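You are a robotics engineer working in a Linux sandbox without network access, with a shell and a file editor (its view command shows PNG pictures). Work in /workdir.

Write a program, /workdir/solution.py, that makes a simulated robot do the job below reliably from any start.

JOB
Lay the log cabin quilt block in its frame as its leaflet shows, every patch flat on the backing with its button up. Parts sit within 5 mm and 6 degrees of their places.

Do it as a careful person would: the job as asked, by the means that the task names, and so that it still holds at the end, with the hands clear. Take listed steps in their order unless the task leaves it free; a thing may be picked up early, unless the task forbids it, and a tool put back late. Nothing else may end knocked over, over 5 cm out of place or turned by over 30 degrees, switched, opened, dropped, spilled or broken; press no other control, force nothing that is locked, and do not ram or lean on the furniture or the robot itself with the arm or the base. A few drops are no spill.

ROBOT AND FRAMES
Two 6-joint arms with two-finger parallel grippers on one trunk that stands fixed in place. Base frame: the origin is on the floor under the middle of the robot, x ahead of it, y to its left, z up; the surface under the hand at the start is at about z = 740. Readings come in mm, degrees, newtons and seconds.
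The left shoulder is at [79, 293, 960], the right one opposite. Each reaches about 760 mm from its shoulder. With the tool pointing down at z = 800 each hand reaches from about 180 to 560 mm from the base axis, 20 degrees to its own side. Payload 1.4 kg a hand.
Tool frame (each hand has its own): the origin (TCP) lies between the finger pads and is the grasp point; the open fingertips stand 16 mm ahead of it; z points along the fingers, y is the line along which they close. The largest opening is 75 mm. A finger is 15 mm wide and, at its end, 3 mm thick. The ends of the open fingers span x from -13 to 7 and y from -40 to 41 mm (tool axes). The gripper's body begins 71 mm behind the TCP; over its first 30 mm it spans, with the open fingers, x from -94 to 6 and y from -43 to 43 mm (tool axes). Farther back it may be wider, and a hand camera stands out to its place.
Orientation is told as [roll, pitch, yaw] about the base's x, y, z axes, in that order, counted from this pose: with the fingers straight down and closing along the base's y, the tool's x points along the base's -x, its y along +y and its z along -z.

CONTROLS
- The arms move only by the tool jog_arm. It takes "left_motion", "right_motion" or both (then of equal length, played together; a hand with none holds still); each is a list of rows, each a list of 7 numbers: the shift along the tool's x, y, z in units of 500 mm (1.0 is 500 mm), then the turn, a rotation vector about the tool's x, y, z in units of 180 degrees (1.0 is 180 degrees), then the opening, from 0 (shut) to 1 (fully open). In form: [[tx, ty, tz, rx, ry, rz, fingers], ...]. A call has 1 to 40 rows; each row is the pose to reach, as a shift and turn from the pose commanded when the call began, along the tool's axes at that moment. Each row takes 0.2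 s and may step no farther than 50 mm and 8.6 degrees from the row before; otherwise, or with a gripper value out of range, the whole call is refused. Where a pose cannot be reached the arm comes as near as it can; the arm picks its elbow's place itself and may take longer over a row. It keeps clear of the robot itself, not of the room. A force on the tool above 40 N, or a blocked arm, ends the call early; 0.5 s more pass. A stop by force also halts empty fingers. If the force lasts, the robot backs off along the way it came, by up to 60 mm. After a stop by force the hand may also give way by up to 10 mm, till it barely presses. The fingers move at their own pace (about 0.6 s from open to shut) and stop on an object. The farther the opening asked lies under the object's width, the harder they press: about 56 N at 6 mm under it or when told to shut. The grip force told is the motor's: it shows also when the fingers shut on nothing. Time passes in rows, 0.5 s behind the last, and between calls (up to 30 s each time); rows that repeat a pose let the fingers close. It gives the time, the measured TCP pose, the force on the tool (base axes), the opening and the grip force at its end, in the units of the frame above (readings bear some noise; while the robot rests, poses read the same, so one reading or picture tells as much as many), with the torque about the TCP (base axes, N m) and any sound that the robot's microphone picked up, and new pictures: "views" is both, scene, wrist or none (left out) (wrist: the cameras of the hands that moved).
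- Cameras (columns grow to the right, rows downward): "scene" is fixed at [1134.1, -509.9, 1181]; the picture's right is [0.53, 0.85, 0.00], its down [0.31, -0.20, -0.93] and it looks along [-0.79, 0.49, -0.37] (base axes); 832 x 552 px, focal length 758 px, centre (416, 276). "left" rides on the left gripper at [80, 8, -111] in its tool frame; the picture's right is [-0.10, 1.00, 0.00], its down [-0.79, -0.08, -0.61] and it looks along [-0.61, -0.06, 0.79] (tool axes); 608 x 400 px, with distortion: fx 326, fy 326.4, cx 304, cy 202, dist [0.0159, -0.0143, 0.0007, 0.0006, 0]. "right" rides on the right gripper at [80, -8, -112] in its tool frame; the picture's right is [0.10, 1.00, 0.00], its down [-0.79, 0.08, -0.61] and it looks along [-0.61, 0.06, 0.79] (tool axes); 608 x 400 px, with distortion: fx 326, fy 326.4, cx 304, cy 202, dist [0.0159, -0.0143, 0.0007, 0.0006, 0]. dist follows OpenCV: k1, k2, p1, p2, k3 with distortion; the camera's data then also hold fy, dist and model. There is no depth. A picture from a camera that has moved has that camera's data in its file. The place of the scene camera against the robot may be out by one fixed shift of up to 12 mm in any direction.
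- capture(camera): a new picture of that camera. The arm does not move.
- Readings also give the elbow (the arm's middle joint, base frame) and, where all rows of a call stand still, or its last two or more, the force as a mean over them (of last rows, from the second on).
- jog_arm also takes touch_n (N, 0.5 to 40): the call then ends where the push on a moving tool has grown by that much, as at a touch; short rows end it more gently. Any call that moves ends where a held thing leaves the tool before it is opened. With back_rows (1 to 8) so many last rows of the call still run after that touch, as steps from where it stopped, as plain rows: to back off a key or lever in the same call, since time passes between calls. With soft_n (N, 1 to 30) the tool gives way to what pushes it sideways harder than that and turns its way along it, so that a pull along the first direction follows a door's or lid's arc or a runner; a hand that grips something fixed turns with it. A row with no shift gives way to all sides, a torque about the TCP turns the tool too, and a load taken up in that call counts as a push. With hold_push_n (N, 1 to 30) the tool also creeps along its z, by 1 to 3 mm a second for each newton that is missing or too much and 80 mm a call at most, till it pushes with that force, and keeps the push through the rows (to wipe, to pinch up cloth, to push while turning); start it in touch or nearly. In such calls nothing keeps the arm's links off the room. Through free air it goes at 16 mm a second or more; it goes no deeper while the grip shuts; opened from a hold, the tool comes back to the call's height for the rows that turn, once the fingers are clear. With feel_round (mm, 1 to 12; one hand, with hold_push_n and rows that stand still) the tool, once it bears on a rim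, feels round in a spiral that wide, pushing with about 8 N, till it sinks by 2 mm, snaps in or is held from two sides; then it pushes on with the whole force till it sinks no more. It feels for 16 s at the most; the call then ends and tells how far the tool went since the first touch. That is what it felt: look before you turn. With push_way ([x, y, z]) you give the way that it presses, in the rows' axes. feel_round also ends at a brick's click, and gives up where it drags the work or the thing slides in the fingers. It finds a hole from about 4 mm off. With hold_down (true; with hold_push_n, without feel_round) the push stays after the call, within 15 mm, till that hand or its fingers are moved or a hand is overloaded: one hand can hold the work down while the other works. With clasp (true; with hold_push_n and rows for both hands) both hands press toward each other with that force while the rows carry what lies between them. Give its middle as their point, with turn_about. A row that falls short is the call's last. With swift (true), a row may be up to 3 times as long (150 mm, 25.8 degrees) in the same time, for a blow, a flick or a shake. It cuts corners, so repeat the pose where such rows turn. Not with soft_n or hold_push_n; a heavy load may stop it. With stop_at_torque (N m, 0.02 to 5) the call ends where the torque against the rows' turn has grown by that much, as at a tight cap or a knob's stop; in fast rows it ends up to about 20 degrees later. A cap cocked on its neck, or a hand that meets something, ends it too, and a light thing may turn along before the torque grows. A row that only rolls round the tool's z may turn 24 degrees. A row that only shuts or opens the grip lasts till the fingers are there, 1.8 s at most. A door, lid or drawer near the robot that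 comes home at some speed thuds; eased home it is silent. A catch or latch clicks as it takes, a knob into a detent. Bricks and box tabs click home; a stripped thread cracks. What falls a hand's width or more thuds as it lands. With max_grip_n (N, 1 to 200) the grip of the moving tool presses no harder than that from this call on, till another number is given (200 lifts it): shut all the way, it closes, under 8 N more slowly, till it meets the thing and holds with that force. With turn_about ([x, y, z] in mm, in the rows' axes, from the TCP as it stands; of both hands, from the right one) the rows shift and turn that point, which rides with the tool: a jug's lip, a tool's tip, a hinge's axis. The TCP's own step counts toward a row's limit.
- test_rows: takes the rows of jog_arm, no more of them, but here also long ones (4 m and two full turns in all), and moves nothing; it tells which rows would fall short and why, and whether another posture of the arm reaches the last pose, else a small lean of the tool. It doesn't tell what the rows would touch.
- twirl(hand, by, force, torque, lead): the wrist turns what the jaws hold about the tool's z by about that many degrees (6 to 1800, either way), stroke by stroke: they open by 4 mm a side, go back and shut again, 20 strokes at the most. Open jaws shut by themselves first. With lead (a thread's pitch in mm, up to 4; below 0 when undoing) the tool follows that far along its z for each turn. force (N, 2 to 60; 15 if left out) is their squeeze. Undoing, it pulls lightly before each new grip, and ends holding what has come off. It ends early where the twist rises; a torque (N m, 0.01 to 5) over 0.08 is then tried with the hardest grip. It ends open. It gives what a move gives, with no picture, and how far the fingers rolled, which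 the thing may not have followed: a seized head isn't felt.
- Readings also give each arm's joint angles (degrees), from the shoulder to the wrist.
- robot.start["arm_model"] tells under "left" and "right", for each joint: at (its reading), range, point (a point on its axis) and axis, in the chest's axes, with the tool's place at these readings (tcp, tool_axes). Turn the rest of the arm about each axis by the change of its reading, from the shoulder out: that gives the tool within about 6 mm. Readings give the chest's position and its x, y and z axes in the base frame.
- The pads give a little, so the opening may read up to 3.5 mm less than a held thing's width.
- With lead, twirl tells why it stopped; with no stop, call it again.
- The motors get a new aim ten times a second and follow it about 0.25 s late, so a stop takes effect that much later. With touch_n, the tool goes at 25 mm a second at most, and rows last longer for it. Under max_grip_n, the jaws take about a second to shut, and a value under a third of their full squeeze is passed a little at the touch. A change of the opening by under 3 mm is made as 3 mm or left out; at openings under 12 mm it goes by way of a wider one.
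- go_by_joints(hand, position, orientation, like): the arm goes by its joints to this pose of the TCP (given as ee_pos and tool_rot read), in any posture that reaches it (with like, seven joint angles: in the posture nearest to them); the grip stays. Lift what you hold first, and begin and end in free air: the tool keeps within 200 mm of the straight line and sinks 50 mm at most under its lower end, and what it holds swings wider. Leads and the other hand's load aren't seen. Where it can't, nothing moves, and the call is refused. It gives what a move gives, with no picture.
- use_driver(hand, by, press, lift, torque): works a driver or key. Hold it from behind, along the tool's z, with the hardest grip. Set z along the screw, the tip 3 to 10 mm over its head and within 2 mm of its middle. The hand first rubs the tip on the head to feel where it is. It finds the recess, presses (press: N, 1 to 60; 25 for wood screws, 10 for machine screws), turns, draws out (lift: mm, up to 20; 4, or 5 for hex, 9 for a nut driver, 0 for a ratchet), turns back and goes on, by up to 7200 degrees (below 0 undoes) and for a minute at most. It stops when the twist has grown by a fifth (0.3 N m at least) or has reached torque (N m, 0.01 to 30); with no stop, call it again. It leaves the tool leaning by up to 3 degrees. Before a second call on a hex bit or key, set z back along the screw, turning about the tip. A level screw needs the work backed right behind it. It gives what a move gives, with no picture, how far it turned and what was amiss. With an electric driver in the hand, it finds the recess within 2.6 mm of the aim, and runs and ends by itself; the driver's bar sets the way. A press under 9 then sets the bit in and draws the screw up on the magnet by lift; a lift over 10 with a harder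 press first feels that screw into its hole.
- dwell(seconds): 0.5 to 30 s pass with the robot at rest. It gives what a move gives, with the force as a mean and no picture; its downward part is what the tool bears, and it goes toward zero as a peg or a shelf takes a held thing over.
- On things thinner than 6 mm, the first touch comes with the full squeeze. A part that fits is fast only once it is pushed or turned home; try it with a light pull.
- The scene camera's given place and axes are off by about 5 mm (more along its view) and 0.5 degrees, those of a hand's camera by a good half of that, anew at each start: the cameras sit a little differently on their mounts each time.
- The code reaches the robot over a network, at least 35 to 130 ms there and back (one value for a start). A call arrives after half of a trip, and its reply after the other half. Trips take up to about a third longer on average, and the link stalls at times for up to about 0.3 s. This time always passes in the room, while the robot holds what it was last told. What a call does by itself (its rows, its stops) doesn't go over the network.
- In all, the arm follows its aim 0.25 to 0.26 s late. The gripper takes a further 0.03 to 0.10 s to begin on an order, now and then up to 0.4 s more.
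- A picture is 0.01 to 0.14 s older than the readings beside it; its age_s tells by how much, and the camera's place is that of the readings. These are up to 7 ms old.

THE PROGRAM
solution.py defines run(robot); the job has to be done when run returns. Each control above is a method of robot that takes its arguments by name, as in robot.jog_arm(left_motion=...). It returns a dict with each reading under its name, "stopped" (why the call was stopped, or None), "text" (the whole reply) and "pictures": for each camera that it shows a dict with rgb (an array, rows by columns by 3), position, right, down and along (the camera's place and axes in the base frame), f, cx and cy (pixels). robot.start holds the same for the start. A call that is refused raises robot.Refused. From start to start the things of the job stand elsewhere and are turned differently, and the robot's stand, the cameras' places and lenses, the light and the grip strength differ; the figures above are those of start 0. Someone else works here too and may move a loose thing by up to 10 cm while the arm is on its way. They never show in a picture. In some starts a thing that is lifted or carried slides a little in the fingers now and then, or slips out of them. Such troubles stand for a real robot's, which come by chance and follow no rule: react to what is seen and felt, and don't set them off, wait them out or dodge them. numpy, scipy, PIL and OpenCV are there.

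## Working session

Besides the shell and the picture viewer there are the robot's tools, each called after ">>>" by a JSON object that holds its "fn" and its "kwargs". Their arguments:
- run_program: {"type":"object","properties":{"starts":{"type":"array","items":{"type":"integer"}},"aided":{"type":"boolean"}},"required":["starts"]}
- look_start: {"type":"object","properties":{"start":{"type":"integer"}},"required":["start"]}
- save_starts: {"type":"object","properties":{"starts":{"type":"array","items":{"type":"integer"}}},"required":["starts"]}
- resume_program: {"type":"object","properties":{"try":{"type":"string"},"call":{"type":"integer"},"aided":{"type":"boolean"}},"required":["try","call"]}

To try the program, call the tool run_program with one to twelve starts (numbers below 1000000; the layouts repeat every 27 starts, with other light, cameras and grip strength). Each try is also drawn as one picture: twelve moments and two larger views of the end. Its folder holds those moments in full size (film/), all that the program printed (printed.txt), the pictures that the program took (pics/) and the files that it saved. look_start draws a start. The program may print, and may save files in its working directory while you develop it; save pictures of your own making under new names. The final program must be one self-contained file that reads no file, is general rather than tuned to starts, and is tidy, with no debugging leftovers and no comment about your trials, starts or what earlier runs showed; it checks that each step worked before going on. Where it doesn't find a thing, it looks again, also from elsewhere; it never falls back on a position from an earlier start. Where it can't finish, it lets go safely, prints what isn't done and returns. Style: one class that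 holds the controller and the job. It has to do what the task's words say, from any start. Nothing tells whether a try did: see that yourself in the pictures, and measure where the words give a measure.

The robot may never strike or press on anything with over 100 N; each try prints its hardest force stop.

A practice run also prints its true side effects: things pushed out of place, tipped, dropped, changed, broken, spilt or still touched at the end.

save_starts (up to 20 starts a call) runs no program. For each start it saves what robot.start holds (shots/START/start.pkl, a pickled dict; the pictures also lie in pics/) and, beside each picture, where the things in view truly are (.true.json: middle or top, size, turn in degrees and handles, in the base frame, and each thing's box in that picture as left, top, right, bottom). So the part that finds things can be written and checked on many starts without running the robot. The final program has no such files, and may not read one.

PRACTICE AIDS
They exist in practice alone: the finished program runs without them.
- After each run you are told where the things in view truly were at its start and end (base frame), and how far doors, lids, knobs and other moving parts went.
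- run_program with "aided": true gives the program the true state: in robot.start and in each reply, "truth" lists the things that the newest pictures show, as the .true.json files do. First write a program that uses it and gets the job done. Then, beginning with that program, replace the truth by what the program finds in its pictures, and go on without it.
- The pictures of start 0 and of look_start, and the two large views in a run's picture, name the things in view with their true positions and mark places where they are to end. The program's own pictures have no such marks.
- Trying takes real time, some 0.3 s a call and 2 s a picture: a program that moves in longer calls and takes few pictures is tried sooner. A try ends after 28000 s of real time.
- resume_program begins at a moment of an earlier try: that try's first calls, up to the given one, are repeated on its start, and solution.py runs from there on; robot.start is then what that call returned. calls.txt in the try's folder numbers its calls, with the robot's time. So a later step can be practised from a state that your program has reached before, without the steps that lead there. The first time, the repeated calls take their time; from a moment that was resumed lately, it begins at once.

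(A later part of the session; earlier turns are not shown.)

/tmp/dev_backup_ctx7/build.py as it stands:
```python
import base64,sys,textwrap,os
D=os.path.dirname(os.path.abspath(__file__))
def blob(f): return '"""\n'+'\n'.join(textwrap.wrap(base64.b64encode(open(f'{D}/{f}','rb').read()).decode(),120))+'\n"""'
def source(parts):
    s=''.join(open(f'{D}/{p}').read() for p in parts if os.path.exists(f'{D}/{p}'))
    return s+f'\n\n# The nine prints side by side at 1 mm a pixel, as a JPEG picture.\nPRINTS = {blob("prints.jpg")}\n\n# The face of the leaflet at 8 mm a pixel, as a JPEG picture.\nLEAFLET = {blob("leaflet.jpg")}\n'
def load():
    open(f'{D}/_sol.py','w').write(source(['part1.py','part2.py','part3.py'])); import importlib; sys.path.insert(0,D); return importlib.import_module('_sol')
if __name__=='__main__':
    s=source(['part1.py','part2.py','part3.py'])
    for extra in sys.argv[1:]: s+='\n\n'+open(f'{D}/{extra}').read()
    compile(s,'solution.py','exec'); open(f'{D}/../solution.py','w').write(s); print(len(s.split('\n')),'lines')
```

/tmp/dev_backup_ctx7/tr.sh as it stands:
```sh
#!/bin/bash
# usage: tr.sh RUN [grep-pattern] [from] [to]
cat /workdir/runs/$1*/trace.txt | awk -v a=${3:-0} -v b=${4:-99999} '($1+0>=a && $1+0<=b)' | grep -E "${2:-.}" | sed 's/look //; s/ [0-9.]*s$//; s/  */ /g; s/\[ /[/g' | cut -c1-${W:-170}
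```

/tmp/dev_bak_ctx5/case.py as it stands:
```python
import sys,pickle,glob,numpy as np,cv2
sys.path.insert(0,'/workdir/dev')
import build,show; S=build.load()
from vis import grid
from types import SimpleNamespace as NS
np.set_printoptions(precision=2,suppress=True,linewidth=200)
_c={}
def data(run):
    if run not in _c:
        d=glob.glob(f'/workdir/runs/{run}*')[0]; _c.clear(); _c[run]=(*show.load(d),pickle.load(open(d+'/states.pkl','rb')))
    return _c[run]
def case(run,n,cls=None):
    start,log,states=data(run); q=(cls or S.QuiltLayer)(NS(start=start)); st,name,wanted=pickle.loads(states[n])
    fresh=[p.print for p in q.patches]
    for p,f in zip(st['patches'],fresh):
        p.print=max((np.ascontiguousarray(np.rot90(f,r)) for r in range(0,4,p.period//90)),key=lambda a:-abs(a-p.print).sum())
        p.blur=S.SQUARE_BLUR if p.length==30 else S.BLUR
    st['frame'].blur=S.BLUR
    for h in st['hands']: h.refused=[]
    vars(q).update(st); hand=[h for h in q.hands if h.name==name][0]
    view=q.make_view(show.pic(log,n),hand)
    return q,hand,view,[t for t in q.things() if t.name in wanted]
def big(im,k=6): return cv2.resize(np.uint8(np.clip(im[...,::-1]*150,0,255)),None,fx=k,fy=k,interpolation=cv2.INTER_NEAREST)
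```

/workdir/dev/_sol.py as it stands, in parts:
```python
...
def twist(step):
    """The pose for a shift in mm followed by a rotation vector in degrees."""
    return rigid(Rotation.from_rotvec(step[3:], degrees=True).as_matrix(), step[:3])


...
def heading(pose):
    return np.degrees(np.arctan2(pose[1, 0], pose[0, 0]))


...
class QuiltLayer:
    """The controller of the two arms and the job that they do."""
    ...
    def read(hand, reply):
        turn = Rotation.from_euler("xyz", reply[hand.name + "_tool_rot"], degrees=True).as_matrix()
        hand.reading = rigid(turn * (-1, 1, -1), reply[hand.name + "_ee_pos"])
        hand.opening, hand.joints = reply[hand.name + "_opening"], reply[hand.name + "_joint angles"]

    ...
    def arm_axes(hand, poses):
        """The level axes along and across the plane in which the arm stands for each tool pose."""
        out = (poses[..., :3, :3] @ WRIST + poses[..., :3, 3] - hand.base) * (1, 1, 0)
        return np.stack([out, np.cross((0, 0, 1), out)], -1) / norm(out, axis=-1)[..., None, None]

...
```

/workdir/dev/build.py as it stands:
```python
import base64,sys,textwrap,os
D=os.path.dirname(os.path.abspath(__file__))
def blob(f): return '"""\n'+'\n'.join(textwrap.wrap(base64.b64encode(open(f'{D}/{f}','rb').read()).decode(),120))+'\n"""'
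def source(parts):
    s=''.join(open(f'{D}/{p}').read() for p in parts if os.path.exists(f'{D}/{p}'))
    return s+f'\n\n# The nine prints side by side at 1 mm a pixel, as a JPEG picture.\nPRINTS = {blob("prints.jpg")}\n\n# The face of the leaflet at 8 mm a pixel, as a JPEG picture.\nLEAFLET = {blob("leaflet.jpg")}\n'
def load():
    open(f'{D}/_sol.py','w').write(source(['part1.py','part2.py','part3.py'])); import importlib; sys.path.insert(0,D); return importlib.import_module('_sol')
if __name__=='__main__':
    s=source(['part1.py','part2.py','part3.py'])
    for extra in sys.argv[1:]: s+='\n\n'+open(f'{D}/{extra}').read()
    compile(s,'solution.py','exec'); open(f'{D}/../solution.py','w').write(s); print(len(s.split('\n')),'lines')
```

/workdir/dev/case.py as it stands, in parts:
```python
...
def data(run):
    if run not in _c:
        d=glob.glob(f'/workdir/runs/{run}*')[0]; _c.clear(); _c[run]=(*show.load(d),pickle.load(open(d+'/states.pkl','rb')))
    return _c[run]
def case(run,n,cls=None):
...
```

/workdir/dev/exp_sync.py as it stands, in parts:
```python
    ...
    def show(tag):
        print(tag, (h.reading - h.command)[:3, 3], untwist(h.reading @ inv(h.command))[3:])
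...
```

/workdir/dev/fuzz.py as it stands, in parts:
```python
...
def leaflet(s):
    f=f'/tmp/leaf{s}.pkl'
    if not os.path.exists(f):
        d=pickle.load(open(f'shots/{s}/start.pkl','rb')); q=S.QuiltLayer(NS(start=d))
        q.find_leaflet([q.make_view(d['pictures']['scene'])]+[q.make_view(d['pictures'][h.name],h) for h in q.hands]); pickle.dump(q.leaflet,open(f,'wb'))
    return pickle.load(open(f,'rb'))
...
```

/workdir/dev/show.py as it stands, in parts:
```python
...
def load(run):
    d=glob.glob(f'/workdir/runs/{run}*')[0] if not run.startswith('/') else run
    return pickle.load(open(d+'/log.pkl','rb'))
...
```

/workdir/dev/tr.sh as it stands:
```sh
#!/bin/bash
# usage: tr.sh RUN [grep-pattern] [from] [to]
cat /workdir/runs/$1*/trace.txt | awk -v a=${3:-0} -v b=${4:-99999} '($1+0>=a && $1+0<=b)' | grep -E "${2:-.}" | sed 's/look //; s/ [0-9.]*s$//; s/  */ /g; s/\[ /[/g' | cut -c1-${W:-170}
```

>>> {"fn": "run_program", "kwargs": {"starts": [5030,5033]}}

```text
start 5030: the program ran to its end; ended at 648 s after 262 calls; force stops 1, the hardest at 40 N; side effects: none; picture: runs/048_start5030/film.png
truly, at the start (base frame, mm): quilt block frame middle [624.0, 65.0, 749.0], turned 14.0 degrees; square patch middle [190.0, -106.0, 753.0], turned 161.0 degrees; square patch middle [232.0, 254.0, 753.0], turned 109.0 degrees; strip patch middle [234.0, -204.0, 753.0], turned 135.0 degrees; strip patch middle [224.0, 70.0, 753.0], turned 80.0 degrees; strip patch middle [568.0, -145.0, 753.0], turned -64.0 degrees; strip patch middle [305.0, 152.0, 753.0], turned -10.0 degrees; strip patch middle [347.0, 12.0, 753.0], turned 7.0 degrees; strip patch middle [416.0, -225.0, 753.0], turned 103.0 degrees; strip patch middle [430.0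, 77.0, 753.0], turned 24.0 degrees; quilt block leaflet middle [575.0, 292.0, 873.0], turned 0.0 degrees
truly, at the end (base frame, mm): quilt block frame middle [417.0, 26.0, 749.0], turned 15.0 degrees; square patch middle [417.0, 26.0, 761.0], turned -166.0 degrees; square patch middle [409.0, 55.0, 761.0], turned -166.0 degrees; strip patch middle [441.0, 48.0, 761.0], turned 14.0 degrees; strip patch middle [438.0, 1.0, 761.0], turned -76.0 degrees; strip patch middle [388.0, 19.0, 761.0], turned 14.0 degrees; strip patch middle [402.0, 84.0, 761.0], turned -76.0 degrees; strip patch middle [471.0, 56.0, 761.0], turned -166.0 degrees; strip patch middle [446.0, -27.0, 761.0], turned 104.0 degrees; strip patch middle [359.0, 10.0, 761.0], turned -165.0 degrees; quilt block leaflet middle [573.0, 303.0, 873.0], turned -2.0 degrees
Trying again: the cream patch was not where expected.
Trying again: the fingers missed the yellow patch.
Trying again: the right arm fell short (stopped in row 1 (right hand): the force on the tool passed its limit at 40 N (the readings are from after the stop); the commanded pose is now the measured one).
The block is laid.
262 calls 507 s

start 5033: the program ran to its end; ended at 730 s after 297 calls; force stops 0; side effects: none; picture: runs/048_start5033/film.png
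truly, at the start (base frame, mm): quilt block frame middle [709.0, -20.0, 749.0], turned 111.0 degrees; square patch middle [683.0, 152.0, 753.0], turned 153.0 degrees; square patch middle [304.0, -172.0, 753.0], turned -132.0 degrees; strip patch middle [344.0, -33.0, 753.0], turned -127.0 degrees; strip patch middle [416.0, -187.0, 753.0], turned 89.0 degrees; strip patch middle [325.0, 62.0, 753.0], turned 65.0 degrees; strip patch middle [515.0, 19.0, 753.0], turned -64.0 degrees; strip patch middle [428.0, 3.0, 753.0], turned -3.0 degrees; strip patch middle [319.0, 197.0, 753.0], turned -33.0 degrees; strip patch middle [472.0, 113.0, 753.0], turned -96.0 degrees; quilt block leaflet middle [629.0, 294.0, 873.0], turned 3.0 degrees
truly, at the end (base frame, mm): quilt block frame middle [460.0, -194.0, 749.0], turned 125.0 degrees; square patch middle [459.0, -193.0, 761.0], turned -55.0 degrees; square patch middle [443.0, -169.0, 761.0], turned 125.0 degrees; strip patch middle [475.0, -164.0, 761.0], turned -145.0 degrees; strip patch middle [489.0, -209.0, 761.0], turned 125.0 degrees; strip patch middle [435.0, -210.0, 761.0], turned 35.0 degrees; strip patch middle [426.0, -144.0, 761.0], turned -56.0 degrees; strip patch middle [500.0, -147.0, 761.0], turned 34.0 degrees; strip patch middle [506.0, -234.0, 761.0], turned -55.0 degrees; strip patch middle [411.0, -229.0, 761.0], turned 35.0 degrees; quilt block leaflet middle [629.0, 294.0, 873.0], turned 3.0 degrees
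The block is laid.
297 calls 540 s
```

```bash
cd /workdir && python dev/build.py && W=200 dev/tr.sh 048_start5030 | head -90; cat dev/t_leaf2.py dev/t_stop.py dev/show.py
```

```text
1787 lines
15 r [498 -147 924] e[-0.3 -0.4 0.6] op74.9 bl,fr
15 r [446 -222 897] e[1.2 -0.7 0.8] op74.9 gr
15 r [321 -263 888] e[1.9 -1.1 0.7] op74.9 wh,gr
15 r [237 -182 880] e[1.4 -1.9 0.5] op74.9 re,wh,te,pi
15 r [234 -27 883] e[0.3 -2. 0.9] op74.9 re,cr
15 r [360 -42 894] e[0. -2.1 1.1] op74.9 te,cr,pu purple patch@[-144.7 60.3 124. ]
22 l [236 224 883] e[3.4 3.7 -0.1] op74.9 ye,pi yellow patch@[-23.9 5.8 130.3]
22 l [372 147 889] e[2.7 4.1 0.1] op74.9 pi,cr,pu
22 l [472 107 921] e[5.2 3.7 0.2] op74.9 fr
22 MAP [('fr', 630, 57, 13), ('re', 187, -100, -108), ('ye', 225, 247, -161), ('wh', 232, -199, -133), ('te', 219, 70, 171), ('bl', 573, -139, 28), ('pi', 301, 147, 80), ('cr', 343, 7, 97), ('gr', 414
22 PLACE [345. -45.] 13.115781138099491
22 ASIDE cream patch
25 r [345 7 824] e[-1.3 -2.2 1.3] op23.4 pu cream patch@[2.2 -0.1 70.8]
25 FAIL RuntimeError: the cream patch was not where expected ['bring_frame', 'set_aside', 'set_aside', 'pick', 'approach', 'expect']
25 RECOVER
27 r [317 -19 863] e[-1.4 -2.1 1.3] op74.9 te,cr,pu cream patch@[16.2 47.1 112.6]
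27 PLACE [405. 15.] 13.115781138099491
27 ASIDE purple patch
29 r [421 89 824] e[-3.3 -1.7 1.7] op24.5 cr,pu purple patch@[0.8 -1.8 71.6]
31 r [427 87 790] e[-3.6 -1.7 1.7] op24.5 pu purple patch@[-2.5 -1.1 37.2]
35 r [424 85 822] e[-3.4 -1.7 1.8] op12.6 pu,cr held[-1.2 -1.1 18.6] 
37 r [358 -150 826] e[0.1 -1.9 1.2] op12.6 pu,cr,gr held[-1.2 -1.1 18.8] 
41 r [357 -153 826] e[0.7 -1.8 1. ] op22.8 cr,gr,pu purple patch@[-5.5 -0.1 73.1]
44 l [546 125 820] e[1.7 4.1 0.8] op44.1 fr frame[625.9 61.2] 12.4
46 l [550 129 788] e[2.2 4.2 0.9] op44.1 fr frame[627.2 63.6] 12.6
54 l [358 42 879] e[3.4 4.5 0.5] op74.9 cr,fr frame[412.6 18.8] 14.0
54 LAY red patch left tilt 10 yaw -90
56 l [231 -102 824] e[1.5 4.9 1.2] op24.5 re,wh,cr red patch@[30.1 -26.1 77.4]
58 l [184 -108 781] e[0.7 5. 1.2] op24.5 cr red patch@[-4.8 -4.4 27.9]
62 l [235 -113 833] e[1.9 5.4 1.1] op12.9 re,wh,cr,fr held[-0.4 -1.2 18.2] 
64 l [416 24 827] e[4.3 4.9 1.1] op12.9 re,fr held[-0.4 -1.2 18.3] cell[-0.9 -0.3 47.4 -0.2 0.3 -0.8]
66 l [417 23 797] e[4. 4.9 1.2] op12.9 re,fr held[-0.5 -1.2 18.4] cell[-1.1 -0.3 18. 0. 0.3 -0.1]
67 PRESS 1
69 l [417 23 782] e[4.6 4.9 1.3] op12.9 re,fr held[-0.5 -1.2 18.4] cell[-1.1 -0.6 2.2 -0.3 -0.1 -0.1]
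73 l [367 47 875] e[3.9 4.6 0.7] op74.5 re,cr,fr frame[413.3 19.2] 14.1
73 block re[-0.1 -1.2 -1. ] 
73 LAY yellow patch left tilt 5 yaw 20
75 l [227 250 824] e[3.6 4.6 0.6] op24.1 ye,pi yellow patch@[-10.6 -3.4 70. ]
77 l [241 250 786] e[3. 4.4 0.4] op24.1 ye,pi yellow patch@[5.6 6.8 32.9]
79 FAIL RuntimeError: the fingers missed the yellow patch ['lay', 'lay', 'pick', 'shut_on']
79 RECOVER
84 l [218 245 861] e[4.1 4.4 0.2] op74.9 ye,pi yellow patch@[-37. 4.2 102.1]
86 l [381 40 871] e[3.8 4.5 0.2] op74.9 re,cr,fr frame[412.2 20.1] 14.5
86 block re[-0.2 -0.9 -1.1] 
86 LAY yellow patch left tilt 10 yaw -70
88 l [232 239 824] e[3.8 4.3 0.1] op24.1 ye yellow patch@[-5.6 0.5 70.9]
90 l [228 243 787] e[3.8 4.3 0. ] op24.1 ye yellow patch@[-4.5 -0. 33.2]
94 l [233 244 829] e[3.8 4.3 0. ] op12.9 ye held[-2.2 -1.2 18. ] 
96 l [405 55 825] e[3.6 4.4 1.3] op12.9 ye,re,pi,fr held[-2.1 -1.2 18. ] cell[-0.6 4.6 45.5 0.6 0.7 -1.2]
98 l [405 56 797] e[3.1 4.3 1.4] op12.9 ye,re,pi,fr held[-2.1 -1.3 18.1] cell[-0.9 4.4 17.7 0.1 0. -0.8]
99 PRESS 1
101 l [408 51 781] e[3.4 4.3 1.4] op12.9 ye,re,pi,fr held[-2.2 -1.5 18. ] cell[1.6 -0. 1.6 -0. -0.3 0.1]
105 l [366 45 875] e[3.5 4.5 0.8] op74.9 re,ye,cr,fr frame[413.3 19.2] 14.1
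105 block re[0. -1.6 -0.8] ye[0.3 -1.1 -1.6] 
105 LAY white patch left tilt 0 yaw -0
107 l [230 -206 819] e[-1.4 4.5 1.9] op23.8 wh,cr,gr white patch@[5. -3.4 66.2]
109 l [229 -209 786] e[-1.7 4.6 1.9] op23.8 wh white patch@[2.3 -0.6 32.6]
113 l [229 -206 822] e[-1.7 4.6 2.1] op12.9 wh,cr,gr held[1.9 -1.8 17.6] 
116 l [444 40 829] e[3.1 3.8 0.9] op12.9 wh,re,ye,cr,fr held[1.9 -1.8 17.6] cell[1.7 -4.3 49.9 0.4 1.6 -0.3]
118 l [445 44 798] e[2.6 3.7 0.8] op12.9 wh,re,ye,fr held[1.9 -1.9 17.7] cell[4. -0.1 18.6 0.4 0.1 -0.1]
119 PRESS 1
121 l [441 43 781] e[2.6 3.5 0.9] op12.9 wh,ye,fr held[1.9 -1.9 17.7] cell[1.5 1.5 1.6 -0.2 -0.3 -0.1]
125 l [367 47 875] e[2.9 4.3 0.5] op74.9 re,ye,wh,cr,fr frame[412.8 18.8] 14.2
125 block re[0. -1.4 -0.2] ye[0.5 -1.1 -1.1] wh[1.5 1. 0.1] 
125 LAY teal patch left tilt 10 yaw 30
127 l [229 77 821] e[2.2 4.9 0.6] op24.5 te,cr,fr teal patch@[1.2 -11.5 69.5]
129 l [221 65 786] e[2.3 5. 0.8] op24.5 te,cr teal patch@[-2.6 -2. 33.3]
133 l [230 67 827] e[3. 5. 0.5] op12.9 te,cr,fr held[-1.3 -1. 17.9] 
136 l [437 -14 820] e[0.1 4.3 0.2] op12.9 te,re,ye,wh,fr held[-1.7 -1.1 18.5] cell[-1.4 -11.5 40.2 -0.4 1.3 0.9]
138 l [435 -8 795] e[-0.3 4.2 0.2] op12.9 te,re,ye,wh,fr held[-1.7 -1.1 18.6] cell[-0.7 -3.8 15.7 0.3 0.9 -0. ]
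139 PRESS 1
141 l [434 -5 780] e[-0. 4.2 0.3] op12.9 te,re,ye,wh,fr held[-1.7 -1.1 18.6] cell[-0.8 -1.6 0.6 0.2 -0.2 -0.3]
145 l [364 48 878] e[3.1 4.5 0.4] op74.9 re,ye,wh,te,cr,fr frame[414.5 20.4] 14.4
145 block re[0.2 -1.3 0.6] ye[0.4 -1. -0.7] wh[1.6 0.9 0.2] te[-1.2 -1.6 -0.6] 
145 LAY blue patch right tilt 20 yaw 150
148 r [561 -139 826] e[-1.5 -1.1 0.9] op22.8 bl blue patch@[16.7 -3.1 71.4]
150 r [568 -140 791] e[-1.3 -0.9 1. ] op22.8 bl blue patch@[10.7 -3.3 36.5]
154 r [557 -144 825] e[-1.3 -0.9 1. ] op12.9 bl held[5.5 -0.9 18. ] 
156 r [380 9 819] e[-1.8 -1.2 1.9] op12.9 bl,wh,te,fr held[5.5 -0.9 18.1] cell[-11. -17.3 39.2 1.3 1.2 -2.9]
158 r [381 26 799] e[-1.6 -1.3 2. ] op12.9 bl,wh,te,fr held[5.5 -0.9 18. ] cell[-5.5 -0.7 19.3 0.3 0.4 -0.1]
159 PRESS 1
161 r [386 28 781] e[-1.1 -1.3 1.9] op12.9 bl,wh,te,fr held[5.4 -0.9 18.1] cell[-1. 0.8 0.6 -0. 0.2 -0.4]
165 r [360 -6 883] e[-0.2 -1.5 1.5] op74.9 re,ye,wh,te,bl,pi,fr frame[415.3 33.7] 16.9
165 block re[1.7 -0.4 0.6] ye[0.1 0.3 1.5] wh[2.1 1.6 0.1] te[1.3 -0.3 -0.2] bl[1.6 2.7 -0.4] 
165 LAY pink patch left tilt 5 yaw 40
168 l [300 157 825] e[3.8 4.6 0.1] op24.1 pi pink patch@[-15. -5.9 70.9]
170 l [301 148 786] e[3.4 4.7 0.1] op24.1 pi pink patch@[-3.4 -1.6 32.5]
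174 l [303 147 827] e[4.3 4.9 -0. ] op12.6 pi,fr held[-0.5 -1.5 18.5] 
176 l [407 80 820] e[2. 3.6 0.5] op12.6 pi,re,ye,wh,te,fr held[0.3 -1.9 17.7] cell[11.8 1.6 42. 8. 0.7 -1.2]
178 l [394 81 796] e[1.6 3.3 0.5] op12.6 pi,re,ye,wh,te,fr held[0.5 -2. 17.3] cell[-0.6 5.6 17.9 7.7 0.6 -0.5]
"""python t_leaf2.py RUN x y yaw : least clearance between hand/forearm and the true leaflet, along the rows"""
from case import *
run=sys.argv[1]; x,y,yaw=map(float,sys.argv[2:5]); start,log,states=data(run)
q,h,v,w=case(run,sorted(states)[-1]); est=q.leaflet
true=S.planar(x,y,740,yaw)@S.planar(0,-S.LEAFLET_DEPTH/2); B=S.HAND_BALLS
H={h.name:h for h in S.QuiltLayer(NS(start=start)).hands}
for i,(n,kw,r) in enumerate(log):
    if n!='jog_arm': continue
    h=H['left' if 'left_motion' in kw else 'right']; rows=np.array(kw[h.name+'_motion'])
    P=np.array([h.command@S.twist(np.r_[x[:3]*500,x[3:6]*180]) for x in rows]); h.command=P[-1]
    M=np.einsum("...ij,nj->...ni",P[...,:3,:3],B[:,:3])+P[...,None,:3,3]; el,_=q.posture(h,P); wr=M[:,9:10]
    M=np.concatenate([M,wr+(el[:,None]-wr)*[[.25],[.5],[.75],[1]]],1); R=np.r_[B[:,3],42,42,42,50]; d=[]
    for q.leaflet in (est,true): d.append(q.leaflet_distance(M)-R)
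    k,b=np.unravel_index(d[1].argmin(),d[1].shape)
    if d[1].min()<36: print(i+1,h.name,'row',k,'of',len(P),P[k,:3,3].round(),S.roll_pitch_yaw(P[k]).round(),'est %.0f true %.0f ball %d at'%(d[0][k].min(),d[1].min(),b),M[k,b].round())
from case import *
import re
start,log,states=data(sys.argv[1])
for i,(n,kw,r) in enumerate(log):
    if 'text' in r:
        h='left' if 'left_motion' in kw else 'right'; t=r['text']; m=[l for l in t.split('\n') if 'reach' in l or 'stop' in l]
        print(i+1,h[0],len(kw[h+'_motion']),r[h+'_ee_pos'],r[h+'_tool_rot'],'J',[round(x) for x in r[h+'_joint angles']],'F',r[h+'_wrist_force'],' '.join(m)[:170])
import sys,pickle,numpy as np,cv2,glob
sys.path.insert(0,'/workdir/dev')
from vis import grid
def load(run):
    d=glob.glob(f'/workdir/runs/{run}*')[0] if not run.startswith('/') else run
    return pickle.load(open(d+'/log.pkl','rb'))
def pic(log,n):
    p=list(log[n-1][2]['pictures'].values())[0]; return {**p,'rgb':cv2.imdecode(p['rgb'],1)}
if __name__=='__main__':
    start,log=load(sys.argv[1]); ims=[]
    for n in map(int,sys.argv[2:]):
        im=pic(log,n)['rgb'][...,::-1].copy(); cv2.putText(im,str(n),(5,20),0,0.7,(0,255,255),2); ims.append(im)
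    grid(ims,3 if len(ims)>4 else 2,'/workdir/dev/t.png')
```

```bash
cd /workdir/dev && python t_leaf2.py 048_start5030 575 292 0; python t_stop.py 048_start5030; W=200 ./tr.sh 048_start5030 | grep -B8 -A8 "fell short"; python - <<'E'
from case import *
start,log,states=data('048_start5030')
q,h,v,w=case('048_start5030',sorted(states)[-1]); print(q.leaflet[:2,3],S.heading(q.leaflet))
for i,(n,kw,r) in enumerate(log):
    if n!='jog_arm': continue
    h='left' if 'left_motion' in kw else 'right'; F=np.array(r[h+'_wrist_force'])
    if np.linalg.norm(F)>26: print(i+1,h,len(kw[h+'_motion']),r[h+'_ee_pos'],r[h+'_tool_rot'],F,[round(x) for x in r[h+'_joint angles']])
E
python show.py 048_start5030 75 77 84 88 90 94
```

```text
17 left row 7 of 17 [298. 282. 984.] [  0.  -8. -12.] est 33 true 35 ball 5 at [ 364.  307. 1066.]
43 left row 6 of 20 [ 422.  268. 1000.] [ -1. -28.  10.] est 33 true 36 ball 3 at [ 399.  310. 1061.]
47 left row 3 of 5 [550. 133. 763.] [ -4. -14.  14.] est 25 true 29 ball 3 at [540. 180. 823.]
48 left row 0 of 4 [550. 133. 763.] [ -4. -14.  14.] est 25 true 29 ball 3 at [540. 180. 823.]
49 left row 0 of 19 [539. 130. 763.] [ -4. -14.  14.] est 27 true 32 ball 3 at [528. 177. 823.]
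74 left row 17 of 19 [227. 249. 823.] [-4.  8. 39.] est 31 true 22 ball 6 at [310. 274. 890.]
75 left row 0 of 1 [227. 249. 823.] [-4.  8. 39.] est 31 true 22 ball 6 at [310. 274. 890.]
76 left row 1 of 6 [231. 251. 808.] [-4.  8. 38.] est 26 true 17 ball 6 at [314. 273. 874.]
77 left row 0 of 1 [231. 251. 785.] [-4.  8. 38.] est 26 true 17 ball 6 at [314. 273. 851.]
78 left row 0 of 6 [231. 251. 780.] [-4.  8. 38.] est 26 true 17 ball 6 at [314. 274. 847.]
79 left row 0 of 4 [230. 251. 763.] [-4.  8. 38.] est 27 true 18 ball 6 at [313. 274. 829.]
80 left row 3 of 4 [235. 254. 780.] [-3.  7. 38.] est 22 true 12 ball 6 at [319. 275. 847.]
81 left row 0 of 4 [235. 254. 780.] [-3.  7. 38.] est 22 true 12 ball 6 at [319. 275. 847.]
82 left row 3 of 5 [240. 256. 828.] [-4.  7. 38.] est 18 true 9 ball 6 at [322. 278. 895.]
83 left row 0 of 16 [240. 258. 841.] [-4.  7. 38.] est 18 true 10 ball 6 at [323. 279. 908.]
84 left row 0 of 1 [218. 245. 857.] [ -4.  14. -27.] est 39 true 33 ball 5 at [314. 244. 909.]
85 left row 0 of 15 [218. 245. 857.] [ -4.  14. -27.] est 39 true 33 ball 5 at [314. 244. 909.]
89 left row 4 of 6 [228. 245. 780.] [ -4.   8. -53.] est 41 true 35 ball 5 at [310. 207. 840.]
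90 left row 0 of 1 [228. 245. 780.] [ -4.   8. -53.] est 41 true 35 ball 5 at [310. 207. 840.]
91 left row 4 of 6 [228. 245. 758.] [ -4.   8. -52.] est 34 true 28 ball 5 at [311. 208. 818.]
92 left row 0 of 4 [228. 245. 758.] [ -4.   8. -52.] est 34 true 28 ball 5 at [311. 208. 818.]
93 left row 0 of 5 [229. 245. 771.] [ -4.   8. -53.] est 37 true 31 ball 5 at [311. 208. 832.]
95 left row 5 of 20 [280. 192. 825.] [ -3.  10. -29.] est 40 true 36 ball 3 at [324. 221. 881.]
167 left row 6 of 18 [338. 269. 986.] [ -2. -20. -18.] est 30 true 28 ball 3 at [ 345.  315. 1048.]
214 r 4 [416.8, -223.1, 771.0] [2.1, 0.5, -55.5] J [5, 38, 0, 105, 36, 88, 61] F [0.1, -0.1, 0.0] stops so far: 1, the hardest at 40 N stopped in row 1 (right hand): the force on the tool passed its limit at 40 N (the readings are from after the stop); the commanded p
199 l [470 51 797] e[0.9 3.6 1. ] op12.6 cr,ye,wh,te,pi,fr held[-0.6 -1.4 18.6] cell[4.1 -1.2 17.8 -7.1 0.2 -0. ]
201 PRESS 1
203 l [467 49 780] e[2.1 3.3 0.9] op12.6 cr,wh,te,pi,fr held[-0.6 -1.5 18.6] cell[0.7 -0.7 0.1 -0. 0.5 1.2]
207 l [361 47 876] e[3.1 3.8 0.6] op74.5 re,ye,wh,te,bl,pi,cr,fr frame[413.9 18.4] 14.6
207 block re[-1.4 -1.3 -0.5] ye[-2. -1.2 -0.5] wh[-2.5 -1.5 0.2] te[-2. -1.8 -0.5] bl[-1.8 -2.3 -0.7] pi[-3.6 0.5 0.8] cr[-1.6 -1.5 -0. ] 
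207 LAY green patch right tilt 0 yaw -70
210 r [414 -232 827] e[1.7 -1.4 1.2] op24.1 gr green patch@[8.1 5.3 74.3]
212 r [416 -224 787] e[1.3 -1.4 1.2] op24.1 gr green patch@[1.9 -0.3 34.4]
214 FAIL RuntimeError: the right arm fell short (stopped in row 1 (right hand): the force on the tool passed its limit at 40 N (the readings are from after the stop); the commanded pose is now the mea
214 RECOVER
220 r [372 -10 873] e[0. -1.9 1.3] op74.5 re,ye,wh,te,bl,pi,cr,fr frame[415.1 34.1] 17.0
220 block re[-2.4 -1.3 0.1] ye[-3. -0.8 1.8] wh[-3.3 -1.6 -0. ] te[-3.1 -1.8 -0.4] bl[-2.9 -2.4 -0.8] pi[-4.6 0.4 0.8] cr[-2.4 -1.8 -0.3] 
220 LAY green patch right tilt 15 yaw 40
222 r [408 -229 825] e[1.6 -1.1 1.6] op23.8 gr,pu green patch@[4.4 -5.2 73.5]
224 r [419 -221 788] e[1.6 -1. 1.6] op23.8 gr,pu green patch@[8.1 -0.1 34.3]
228 r [412 -229 826] e[1.4 -1. 1.6] op12.6 gr,pu held[4.2 -1. 18.3] 
230 r [444 -22 822] e[-1.4 -1.2 1.4] op12.6 gr,wh,bl,pi,fr held[4.1 -1. 18.4] cell[-3.1 -1.3 42.2 -6.8 -0.3 0. ]
[583.36 194.84] -0.785869032434664
78 left 6 [239.7, 249.9, 781.4] [-4.7, 7.3, 37.5] [ 2.1  1.7 27.1] [0, 12, 0, 145, 25, 82, 38]
```

View /workdir/dev/t.png

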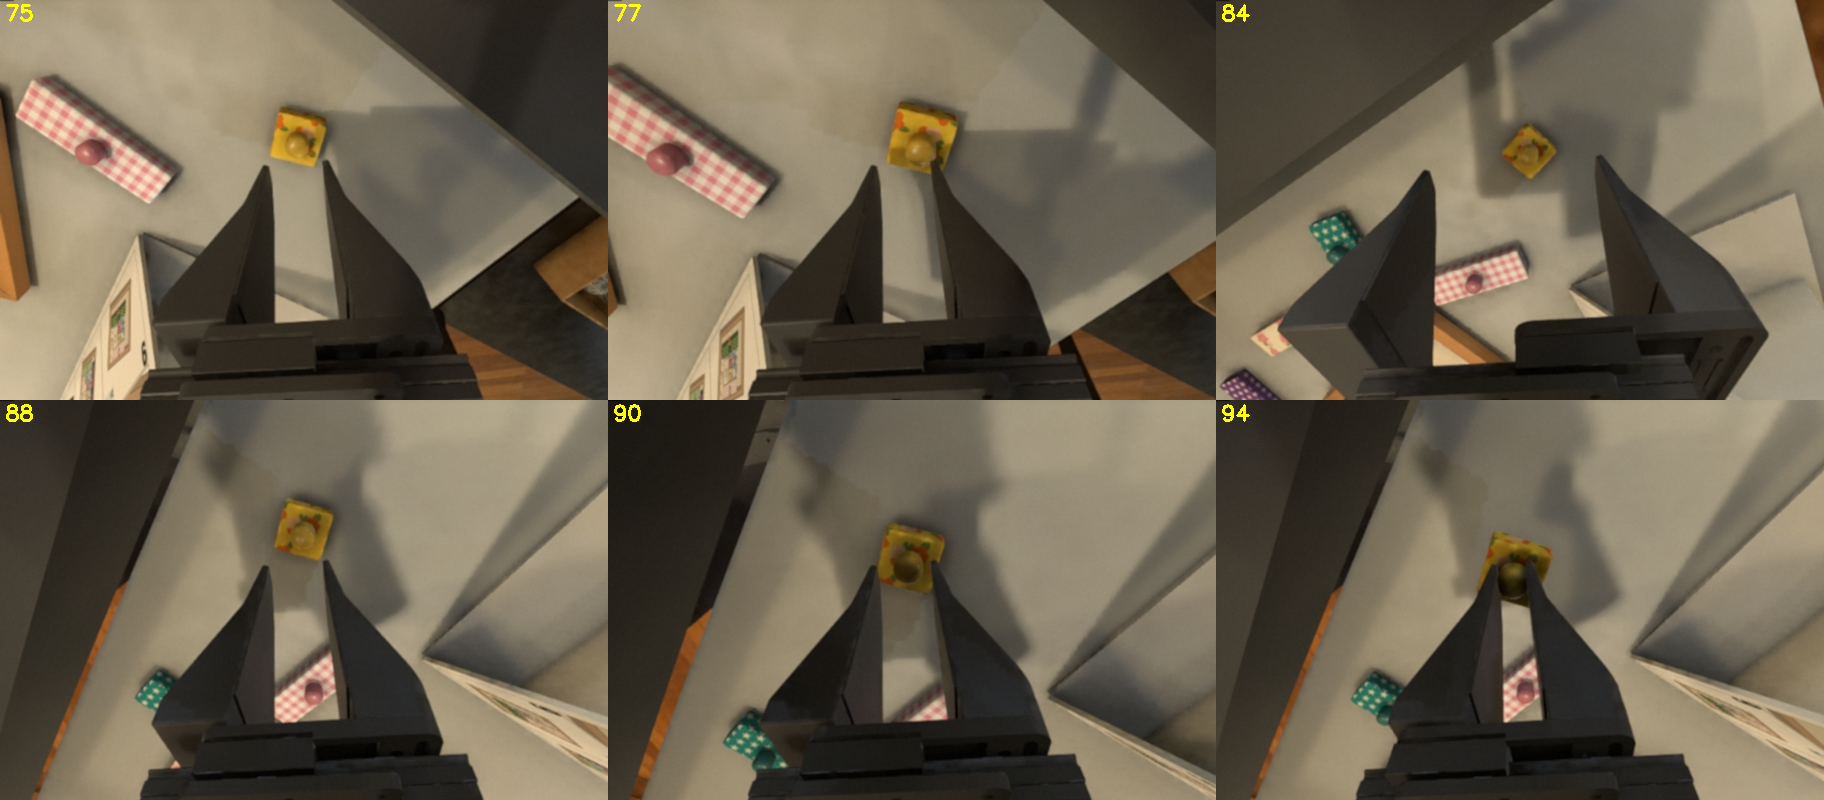

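```bash
cd /workdir/dev && cat > t_lag2.py <<'E'
from case import *
def rows_of(run):
    start,log=show.load(run); q=S.QuiltLayer(NS(start=start)); H={h.name:h for h in q.hands}; out=[]
    for i,(n,kw,r) in enumerate(log):
        if n!='jog_arm': continue
        h=H['left' if 'left_motion' in kw else 'right']; rows=np.array(kw[h.name+'_motion']); x=rows[-1]
        h.command=h.command@S.twist(np.r_[x[:3]*500,x[3:6]*180]); q.read(h,r)
        lag=(h.reading-h.command)[:3,3]; A=np.column_stack([q.arm_axes(h,h.reading),(0,0,1)])
        out.append(NS(i=i+1,h=h.name,n=len(rows),pos=h.reading[:3,3],rad=np.linalg.norm(h.reading[:2,3]-h.base[:2]),lag=lag@A,tl=lag@h.reading[:3,:3],F=np.array(r[h.name+'_wrist_force']),op=h.opening,ask=x[6]*75,pic='views' in kw,J=h.joints,stop=r['stopped']))
        if 'text' in r: h.command=h.reading
    return out
if __name__=='__main__':
    for o in rows_of(sys.argv[1]):
        if int(sys.argv[2])<=o.i<=int(sys.argv[3]): print(o.i,o.h,o.n,o.pos,'r',round(o.rad),'lag',o.lag,'F',o.F,o.op,np.round(o.J))
E
python t_lag2.py 048_start5030 74 94; python t_lag2.py 048_start5030 209 216;  ls /workdir/runs/*/log.pkl | wc -l; python show.py 048_start5030 210 212
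```

```text
74 left 19 [227.  249.5 823.9] r 175 lag [-0.02  0.    0.75] F [ 0.  -0.1  0.9] 24.1 [  0.   1.   0. 144.  38.  82.  39.]
75 left 1 [226.9 249.5 823.9] r 174 lag [-0.12  0.    0.75] F [-0.6 -1.  -0.3] 24.1 [  0.   1.   0. 144.  38.  82.  39.]
76 left 6 [241.2 249.8 786.2] r 188 lag [ 9.86 -0.86  1.69] F [-0.2 -0.5  1.7] 24.1 [  0.  10.   0. 145.  26.  82.  38.]
77 left 1 [241.1 249.9 786.3] r 188 lag [ 9.75 -0.75  1.79] F [ 0.7 -0.6  1.3] 24.1 [  0.  10.   0. 145.  26.  82.  38.]
78 left 6 [239.7 249.9 781.4] r 187 lag [ 9.6  -1.24 18.33] F [ 2.1  1.7 27.1] 24.1 [ -0.  12.   0. 145.  25.  82.  38.]
79 left 4 [235.4 253.7 781.1] r 182 lag [ 5.31  2.55 18.03] F [ 0.8  2.7 23.6] 0.0 [ -0.  12.   0. 145.  26.  83.  38.]
80 left 4 [236.8 253.8 783.2] r 183 lag [1.4  0.09 3.1 ] F [0.4 1.2 3.5] 0.0 [ -0.  12.   0. 145.  27.  83.  37.]
81 left 4 [238.6 253.6 783. ] r 185 lag [ 3.2  -0.11  2.9 ] F [1.1 0.5 2. ] 24.1 [ -0.  12.   0. 145.  26.  83.  37.]
82 left 5 [239.2 256.2 839.5] r 185 lag [-1.28 -1.52 -1.5 ] F [ 0.3 -0.8 -2.2] 24.1 [ -1.   2.   0. 139.  43.  83.  37.]
83 left 16 [217.7 245.1 857.2] r 167 lag [-0.76  0.33 -0.03] F [ 0.   1.6 -0.5] 74.9 [ 19.   9.   0. 129.  56.  87.  -8.]
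84 left 1 [217.7 245.1 857.2] r 167 lag [-0.76  0.33 -0.03] F [-0.9  0.3 -0.3] 74.9 [ 19.   9.   0. 129.  56.  87.  -8.]
85 left 15 [381.4  39.8 867.9] r 414 lag [-0.3   0.49  0.88] F [-1.9  1.4  0.4] 74.9 [ 39.  51.   0.  58.  76.  86. -10.]
86 left 1 [381.4  39.8 867.9] r 414 lag [-0.3   0.49  0.88] F [-2.7  2.1 -0.4] 74.9 [ 39.  51.   0.  58.  76.  86. -10.]
87 left 15 [231.5 239.1 818.7] r 182 lag [-0.64 -1.12 -0.  ] F [-0.1 -0.5 -1.3] 24.1 [ 26.  11.   0. 135.  43.  90. -26.]
88 left 1 [231.5 239.1 818.7] r 182 lag [-0.64 -1.12 -0.  ] F [ 0.4 -0.3 -0.3] 24.1 [ 26.  11.   0. 135.  43.  90. -26.]
89 left 6 [228.5 243.4 781.4] r 178 lag [ 1.28 -1.11  1.69] F [-0.3 -0.5  0.2] 24.1 [ 25.  17.   0. 139.  33.  90. -28.]
90 left 1 [228.5 243.4 781.5] r 178 lag [ 1.28 -1.11  1.79] F [0.6 0.2 0.6] 24.1 [ 25.  17.   0. 139.  33.  90. -28.]
91 left 6 [229.4 244.2 766.6] r 178 lag [1.36 0.26 8.72] F [-1.6 -0.8 11.2] 24.1 [ 25.  20.   0. 140.  29.  90. -27.]
92 left 4 [229.8 245.  767. ] r 179 lag [1.38 1.15 9.12] F [-0.5 -0.8  8.9] 12.9 [ 25.  20.   0. 139.  29.  91. -27.]
93 left 5 [233.1 243.8 824.2] r 182 lag [-1.68  0.66 -0.8 ] F [-1.2 -0.6 -1.7] 12.9 [ 25.  10.   0. 134.  45.  91. -27.]
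94 left 1 [233.  243.5 824.1] r 182 lag [-1.64  0.34 -0.9 ] F [-0.4 -0.4 -0.3] 12.9 [ 25.  10.   0. 134.  44.  91. -27.]
209 right 16 [ 414.  -232.5  826.3] r 360 lag [ 0.12 -1.07  1.68] F [-1.3  0.3  1.5] 24.1 [  4.  30.   0. 103.  45.  89.  62.]
210 right 1 [ 414.  -232.5  826.3] r 360 lag [ 0.12 -1.07  1.68] F [-0.7 -0.6  0.9] 24.1 [  4.  30.   0. 103.  45.  89.  62.]
211 right 7 [ 415.9 -223.7  786.7] r 364 lag [ 1.1  -1.26  3.03] F [-1.   0.1  1. ] 24.1 [  5.  35.   0. 105.  38.  89.  61.]
212 right 1 [ 415.9 -223.7  786.8] r 364 lag [ 1.1  -1.26  3.13] F [ 0.3 -0.3  0.8] 24.1 [  5.  35.   0. 105.  38.  89.  61.]
213 right 6 [ 416.5 -222.7  770. ] r 365 lag [ 1.77 -1.    7.91] F [-2.6 -0.3  3.9] 24.1 [  6.  38.   0. 105.  36.  89.  61.]
214 right 4 [ 416.8 -223.1  771. ] r 365 lag [ 2.04 -1.43  8.91] F [ 0.1 -0.1  0. ] 12.9 [  5.  38.   0. 105.  36.  88.  61.]
215 right 1 [ 416.9 -223.2  770.8] r 365 lag [ 0.09 -0.11  0.8 ] F [-0.4 -0.3  1.5] 12.9 [  5.  38.   0. 105.  36.  89.  61.]
216 right 4 [ 417.1 -223.4  770.8] r 365 lag [ 0.27 -0.33  0.8 ] F [ 0.  -0.3  1.4] 23.8 [  5.  38.   0. 105.  36.  88.  61.]
122
```

```bash
cd /workdir/dev && ls -la /workdir/runs/*/log.pkl | awk '{print $5, $9}' | sed 's#/workdir/runs/##' | tail -75 | awk '{printf "%s:%dM ", $2, $1/1e6}' | sed 's#/log.pkl##g'; cat > t_elbow.py <<'E'
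from t_lag2 import *
import os
A=[]
for f in sorted(glob.glob('/workdir/runs/0[2-4]*/log.pkl')):
    try: R=rows_of(os.path.dirname(f))
    except Exception as e: print('bad',f,e); continue
    ok=True
    for o in R:
        o.run=f.split('/')[3]; ok&=not o.stop; o.ok=ok
    A+=R
pickle.dump(A,open('/tmp/rows.pkl','wb'))
print(len(A))
for o in sorted([o for o in A if not o.pic],key=lambda o:-o.J[3])[:40]: print(o.run,o.i,o.h[0],o.pos,'r',round(o.rad),'lag',o.lag,'F',o.F,np.round(o.J,1))
E
python t_elbow.py
```

```text
023_start20:31M 023_start22:31M 023_start26:15M 024_start0:36M 024_start12:36M 024_start26:36M 024_start40:35M 024_start41:38M 027_start11:37M 027_start30:32M 027_start4:7M 027_start84:7M 028_start111:37M 028_start57:38M 028_start84:37M 030_start1012:35M 030_start1013:38M 030_start1016:33M 030_start1018:33M 030_start1022:31M 031_start1015:31M 031_start1017:34M 031_start1019:37M 031_start1020:31M 031_start1021:37M 031_start1023:37M 031_start1024:39M 031_start1025:32M 031_start1026:31M 031_start1039:38M 032_start2002:35M 032_start2004:37M 032_start2006:28M 032_start2007:38M 032_start2010:34M 032_start2012:33M 032_start2015:31M 032_start2021:35M 033_start2028:38M 033_start2036:40M 033_start2040:21M 033_start2067:40M 035_start2009:33M 035_start2013:35M 035_start2036:36M 035_start2040:34M 035_start2067:36M 035_start3012:36M 035_start3039:33M 036_start3000:30M 036_start3001:27M 036_start3002:34M 036_start3003:39M 036_start3004:32M 036_start3005:27M 036_start3006:38M 036_start3007:33M 036_start3008:36M 036_start3009:31M 036_start3010:36M 037_start3001:38M 037_start3013:32M 037_start3014:38M 037_start3015:30M 037_start3016:33M 037_start3017:31M 037_start3018:35M 037_start3019:32M 037_start3020:40M 037_start3021:36M 037_start3026:36M 041_start4006:36M 041_start4024:30M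 048_start5030:30M 048_start5033:39M 26376
030_start1013 114 r [ 337.6 -246.1  832.1] r 283 lag [-0.32  0.87  0.  ] F [ 2.3  0.5 -2.2] [ -0.2  -7.8   0.  165.4 -26.   67.1 -14.2]
032_start2012 108 r [ 341.7 -249.2  832.3] r 286 lag [1.74 0.9  0.3 ] F [ 1.7  0.9 -0.8] [ -1.   -6.7   0.  165.4 -27.8  66.9 -13.9]
020_start14 119 r [ 353.3 -205.3  774.3] r 308 lag [-0.25  1.28  0.6 ] F [-2.3 -0.2  5.8] [ 11.6  21.6   0.  165.3 -58.6  77.   -4.8]
020_start14 120 r [ 353.5 -206.1  774.1] r 308 lag [-0.22  0.45  0.4 ] F [-0.3  0.5  0.4] [ 11.4  21.5   0.  165.3 -58.5  76.9  -4.8]
020_start14 118 r [ 353.8 -206.5  774.7] r 308 lag [-0.78  2.25 -1.48] F [1.3 1.8 0.8] [ 11.3  21.3   0.  165.2 -58.2  76.9  -4.8]
032_start2012 106 r [ 363.1 -237.2  774. ] r 310 lag [-1.09  0.24  0.6 ] F [0.1 0.3 0.8] [  2.3  21.4   0.  163.5 -54.8  69.3 -11.6]
030_start1013 112 r [ 361.1 -234.5  774.2] r 308 lag [-0.65  1.03  0.2 ] F [0.7 0.3 0.5] [  2.9  20.5   0.  163.4 -53.1  69.3 -12.1]
030_start1013 113 r [ 360.9 -234.   774.1] r 308 lag [-0.82  1.55  0.1 ] F [-1.2 -0.9  0.4] [  3.1  20.5   0.  163.4 -53.2  69.4 -12. ]
032_start2012 105 r [ 364.2 -237.4  774.4] r 311 lag [-2.82  3.7  -2.85] F [ 1.3  1.1 -1. ] [  2.2  21.3   0.  163.4 -54.7  69.4 -11.5]
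032_start2012 107 r [ 363.3 -237.3  774. ] r 310 lag [-0.9   0.13  0.6 ] F [-1.4 -0.4  0.1] [  2.3  21.4   0.  163.4 -54.8  69.3 -11.6]
030_start1013 111 r [ 361.8 -235.5  775. ] r 308 lag [-4.82  4.85 -3.09] F [ 2.3  2.5 -0.4] [  2.7  20.3   0.  163.3 -52.9  69.3 -12. ]
020_start14 121 r [ 351.3 -205.9  829.5] r 306 lag [-2.12  0.63 -2.6 ] F [-0.3  0.2 -1.3] [ 11.5  -2.    0.  163.2 -32.6  76.9  -4.8]
037_start3001 96 r [ 337.3 -251.1  769. ] r 282 lag [2.87 1.32 5.16] F [-1.7 -1.1  7.5] [-10.   21.5   0.  162.5 -41.6  44.8 -44.3]
037_start3001 97 r [ 337.6 -251.4  769. ] r 282 lag [3.22 1.08 5.16] F [ 0.2 -0.2  0.9] [-10.1  21.6   0.  162.5 -41.8  44.7 -44.2]
037_start3001 98 r [ 318.9 -271.9  826.4] r 260 lag [-0.49  0.15 -0.6 ] F [ 2.9 -1.2 -1.7] [-17.   -3.1   0.  161.   -9.2  41.  -52.5]
037_start3001 94 r [ 319.8 -271.3  823. ] r 261 lag [ 0.61 -0.23 -0.48] F [0.5 0.9 0.2] [-15.9  -2.4   0.  160.6  -9.1  42.7 -52.1]
032_start2007 159 l [262.6 327.3 773.1] r 204 lag [3.57 3.85 5.54] F [ 0.8 -0.4  4.2] [ 24.2  13.9   0.  158.8   7.9 143.7  92.3]
032_start2007 160 l [261.8 328.8 772.8] r 204 lag [2.23 4.89 5.24] F [-0.1 -0.2  2.9] [ 24.2  14.2   0.  158.7   8.1 144.1  92.3]
020_start9 192 l [262.4 329.1 774.9] r 204 lag [0.93 1.79 6.11] F [-2.7 -1.8  9.8] [ 23.4  13.    0.  158.6   8.3 113.7 -89.2]
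020_start9 193 l [264.4 329.3 775.4] r 206 lag [2.68 2.78 6.61] F [-0.9  0.1  6.7] [ 23.4  13.2   0.  158.6   7.6 114.2 -89.3]
032_start2007 157 l [259.9 322.4 789.6] r 201 lag [ 1.53 -0.81 -0.46] F [-1.   0.5  1. ] [ 24.3   6.5   0.  158.3  15.4 141.5  91.6]
020_start9 190 l [261.1 326.4 791.4] r 203 lag [ 0.13 -2.39  0.49] F [-0.1 -1.2  0.7] [ 22.9   6.4   0.  157.6  15.7 111.9 -89.4]
022_start24 63 l [260.7 202.  773. ] r 223 lag [0.93 0.14 3.78] F [-1.2  0.1 10.2] [ 21.7   4.6   0.  155.2   3.6  73.5 -46.5]
022_start24 64 l [261.6 201.6 773.7] r 224 lag [1.92 0.1  4.48] F [-0.2 -0.1  0.7] [ 21.8   4.5   0.  155.1   3.5  73.5 -46.5]
020_start9 194 l [261.1 329.5 830.8] r 203 lag [-3.1  -1.16 -2.6 ] F [-0.1  1.3 -0.6] [ 23.8  -4.    0.  154.9  29.1 114.2 -88.9]
036_start3007 238 l [236.9 326.2 766.9] r 179 lag [ 0.7  -0.12  6.78] F [-2.  -0.2 12.8] [  4.7   7.3   0.  154.5  20.8  88.8 -87.4]
036_start3007 239 l [239.  327.2 767.3] r 181 lag [2.71 1.05 7.18] F [-1.4 -1.3 12.8] [  4.7   7.3   0.  154.5  20.3  89.3 -87.2]
036_start3006 178 l [262.2 331.4 774.9] r 205 lag [0.5  2.73 7.04] F [-1.4 -1.   7.6] [ 21.9  15.1   0.  154.4  12.9 112.9 -79.8]
041_start4006 248 l [237.6 326.1 769.1] r 180 lag [0.89 0.28 6.53] F [-2.3 -1.2 13.8] [ -9.7   5.    0.  154.3  20.6  73.9 -81.2]
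028_start84 70 l [298.6 288.9 772.6] r 239 lag [-1.06  0.36 -0.2 ] F [0.3 0.3 0.5] [ -8.5   7.7   0.  154.2   1.7  61.4 -59.3]
028_start84 71 l [298.5 288.7 772.6] r 239 lag [-1.19  0.18 -0.2 ] F [-0.4  0.3 -0.9] [ -8.5   7.7   0.  154.2   1.8  61.4 -59.3]
036_start3006 177 l [262.4 329.6 774.6] r 205 lag [1.35 1.14 6.74] F [-1.6 -2.3  9.2] [ 22.   15.1   0.  154.2  13.1 112.4 -79.8]
041_start4006 249 l [239.7 326.  769.5] r 182 lag [ 2.94 -0.17  6.93] F [-2.8 -1.  15.8] [ -9.6   5.1   0.  154.1  20.4  73.9 -81.2]
028_start84 69 l [299.7 288.7 773.8] r 240 lag [-4.05 -0.33 -1.99] F [ 3.8 -0.9  0. ] [ -8.5   7.7   0.  153.7   2.3  61.3 -59.1]
022_start4 85 l [291.5 340.4 768.8] r 235 lag [ 0.94 -0.06  6.4 ] F [-3.2 -2.6  9.1] [  9.   12.2   0.  153.5   8.9 101.6 -98.7]
022_start4 86 l [291.7 341.1 768.2] r 235 lag [1.03 0.66 5.8 ] F [-3.1 -2.7  9.4] [  9.   12.5   0.  153.5   8.8 101.9 -98.8]
032_start2007 155 l [251.3 303.1 826.3] r 191 lag [-0.14 -1.25 -1.64] F [-0.3  2.3  0.4] [ 30.8  -2.5   0.  153.4  36.1 140.4 101.3]
036_start3007 236 l [236.8 326.2 783.1] r 179 lag [0.47 0.34 1.05] F [-0.9  1.7  3.3] [  4.3   2.6   0.  153.4  26.5  88.4 -87.9]
024_start26 106 r [ 340.7 -337.8  815.3] r 283 lag [-1.91  1.81 -0.6 ] F [ 3.2 -1.4 -2.1] [-19.6   0.5   0.  153.3  -5.8  60.7 -35.9]
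024_start26 105 r [ 362.1 -330.   757.9] r 303 lag [-0.25  0.14  0.3 ] F [-0.5  0.2  0.5] [-16.3  20.2   0.  153.2 -27.6  62.5 -32.6]
```

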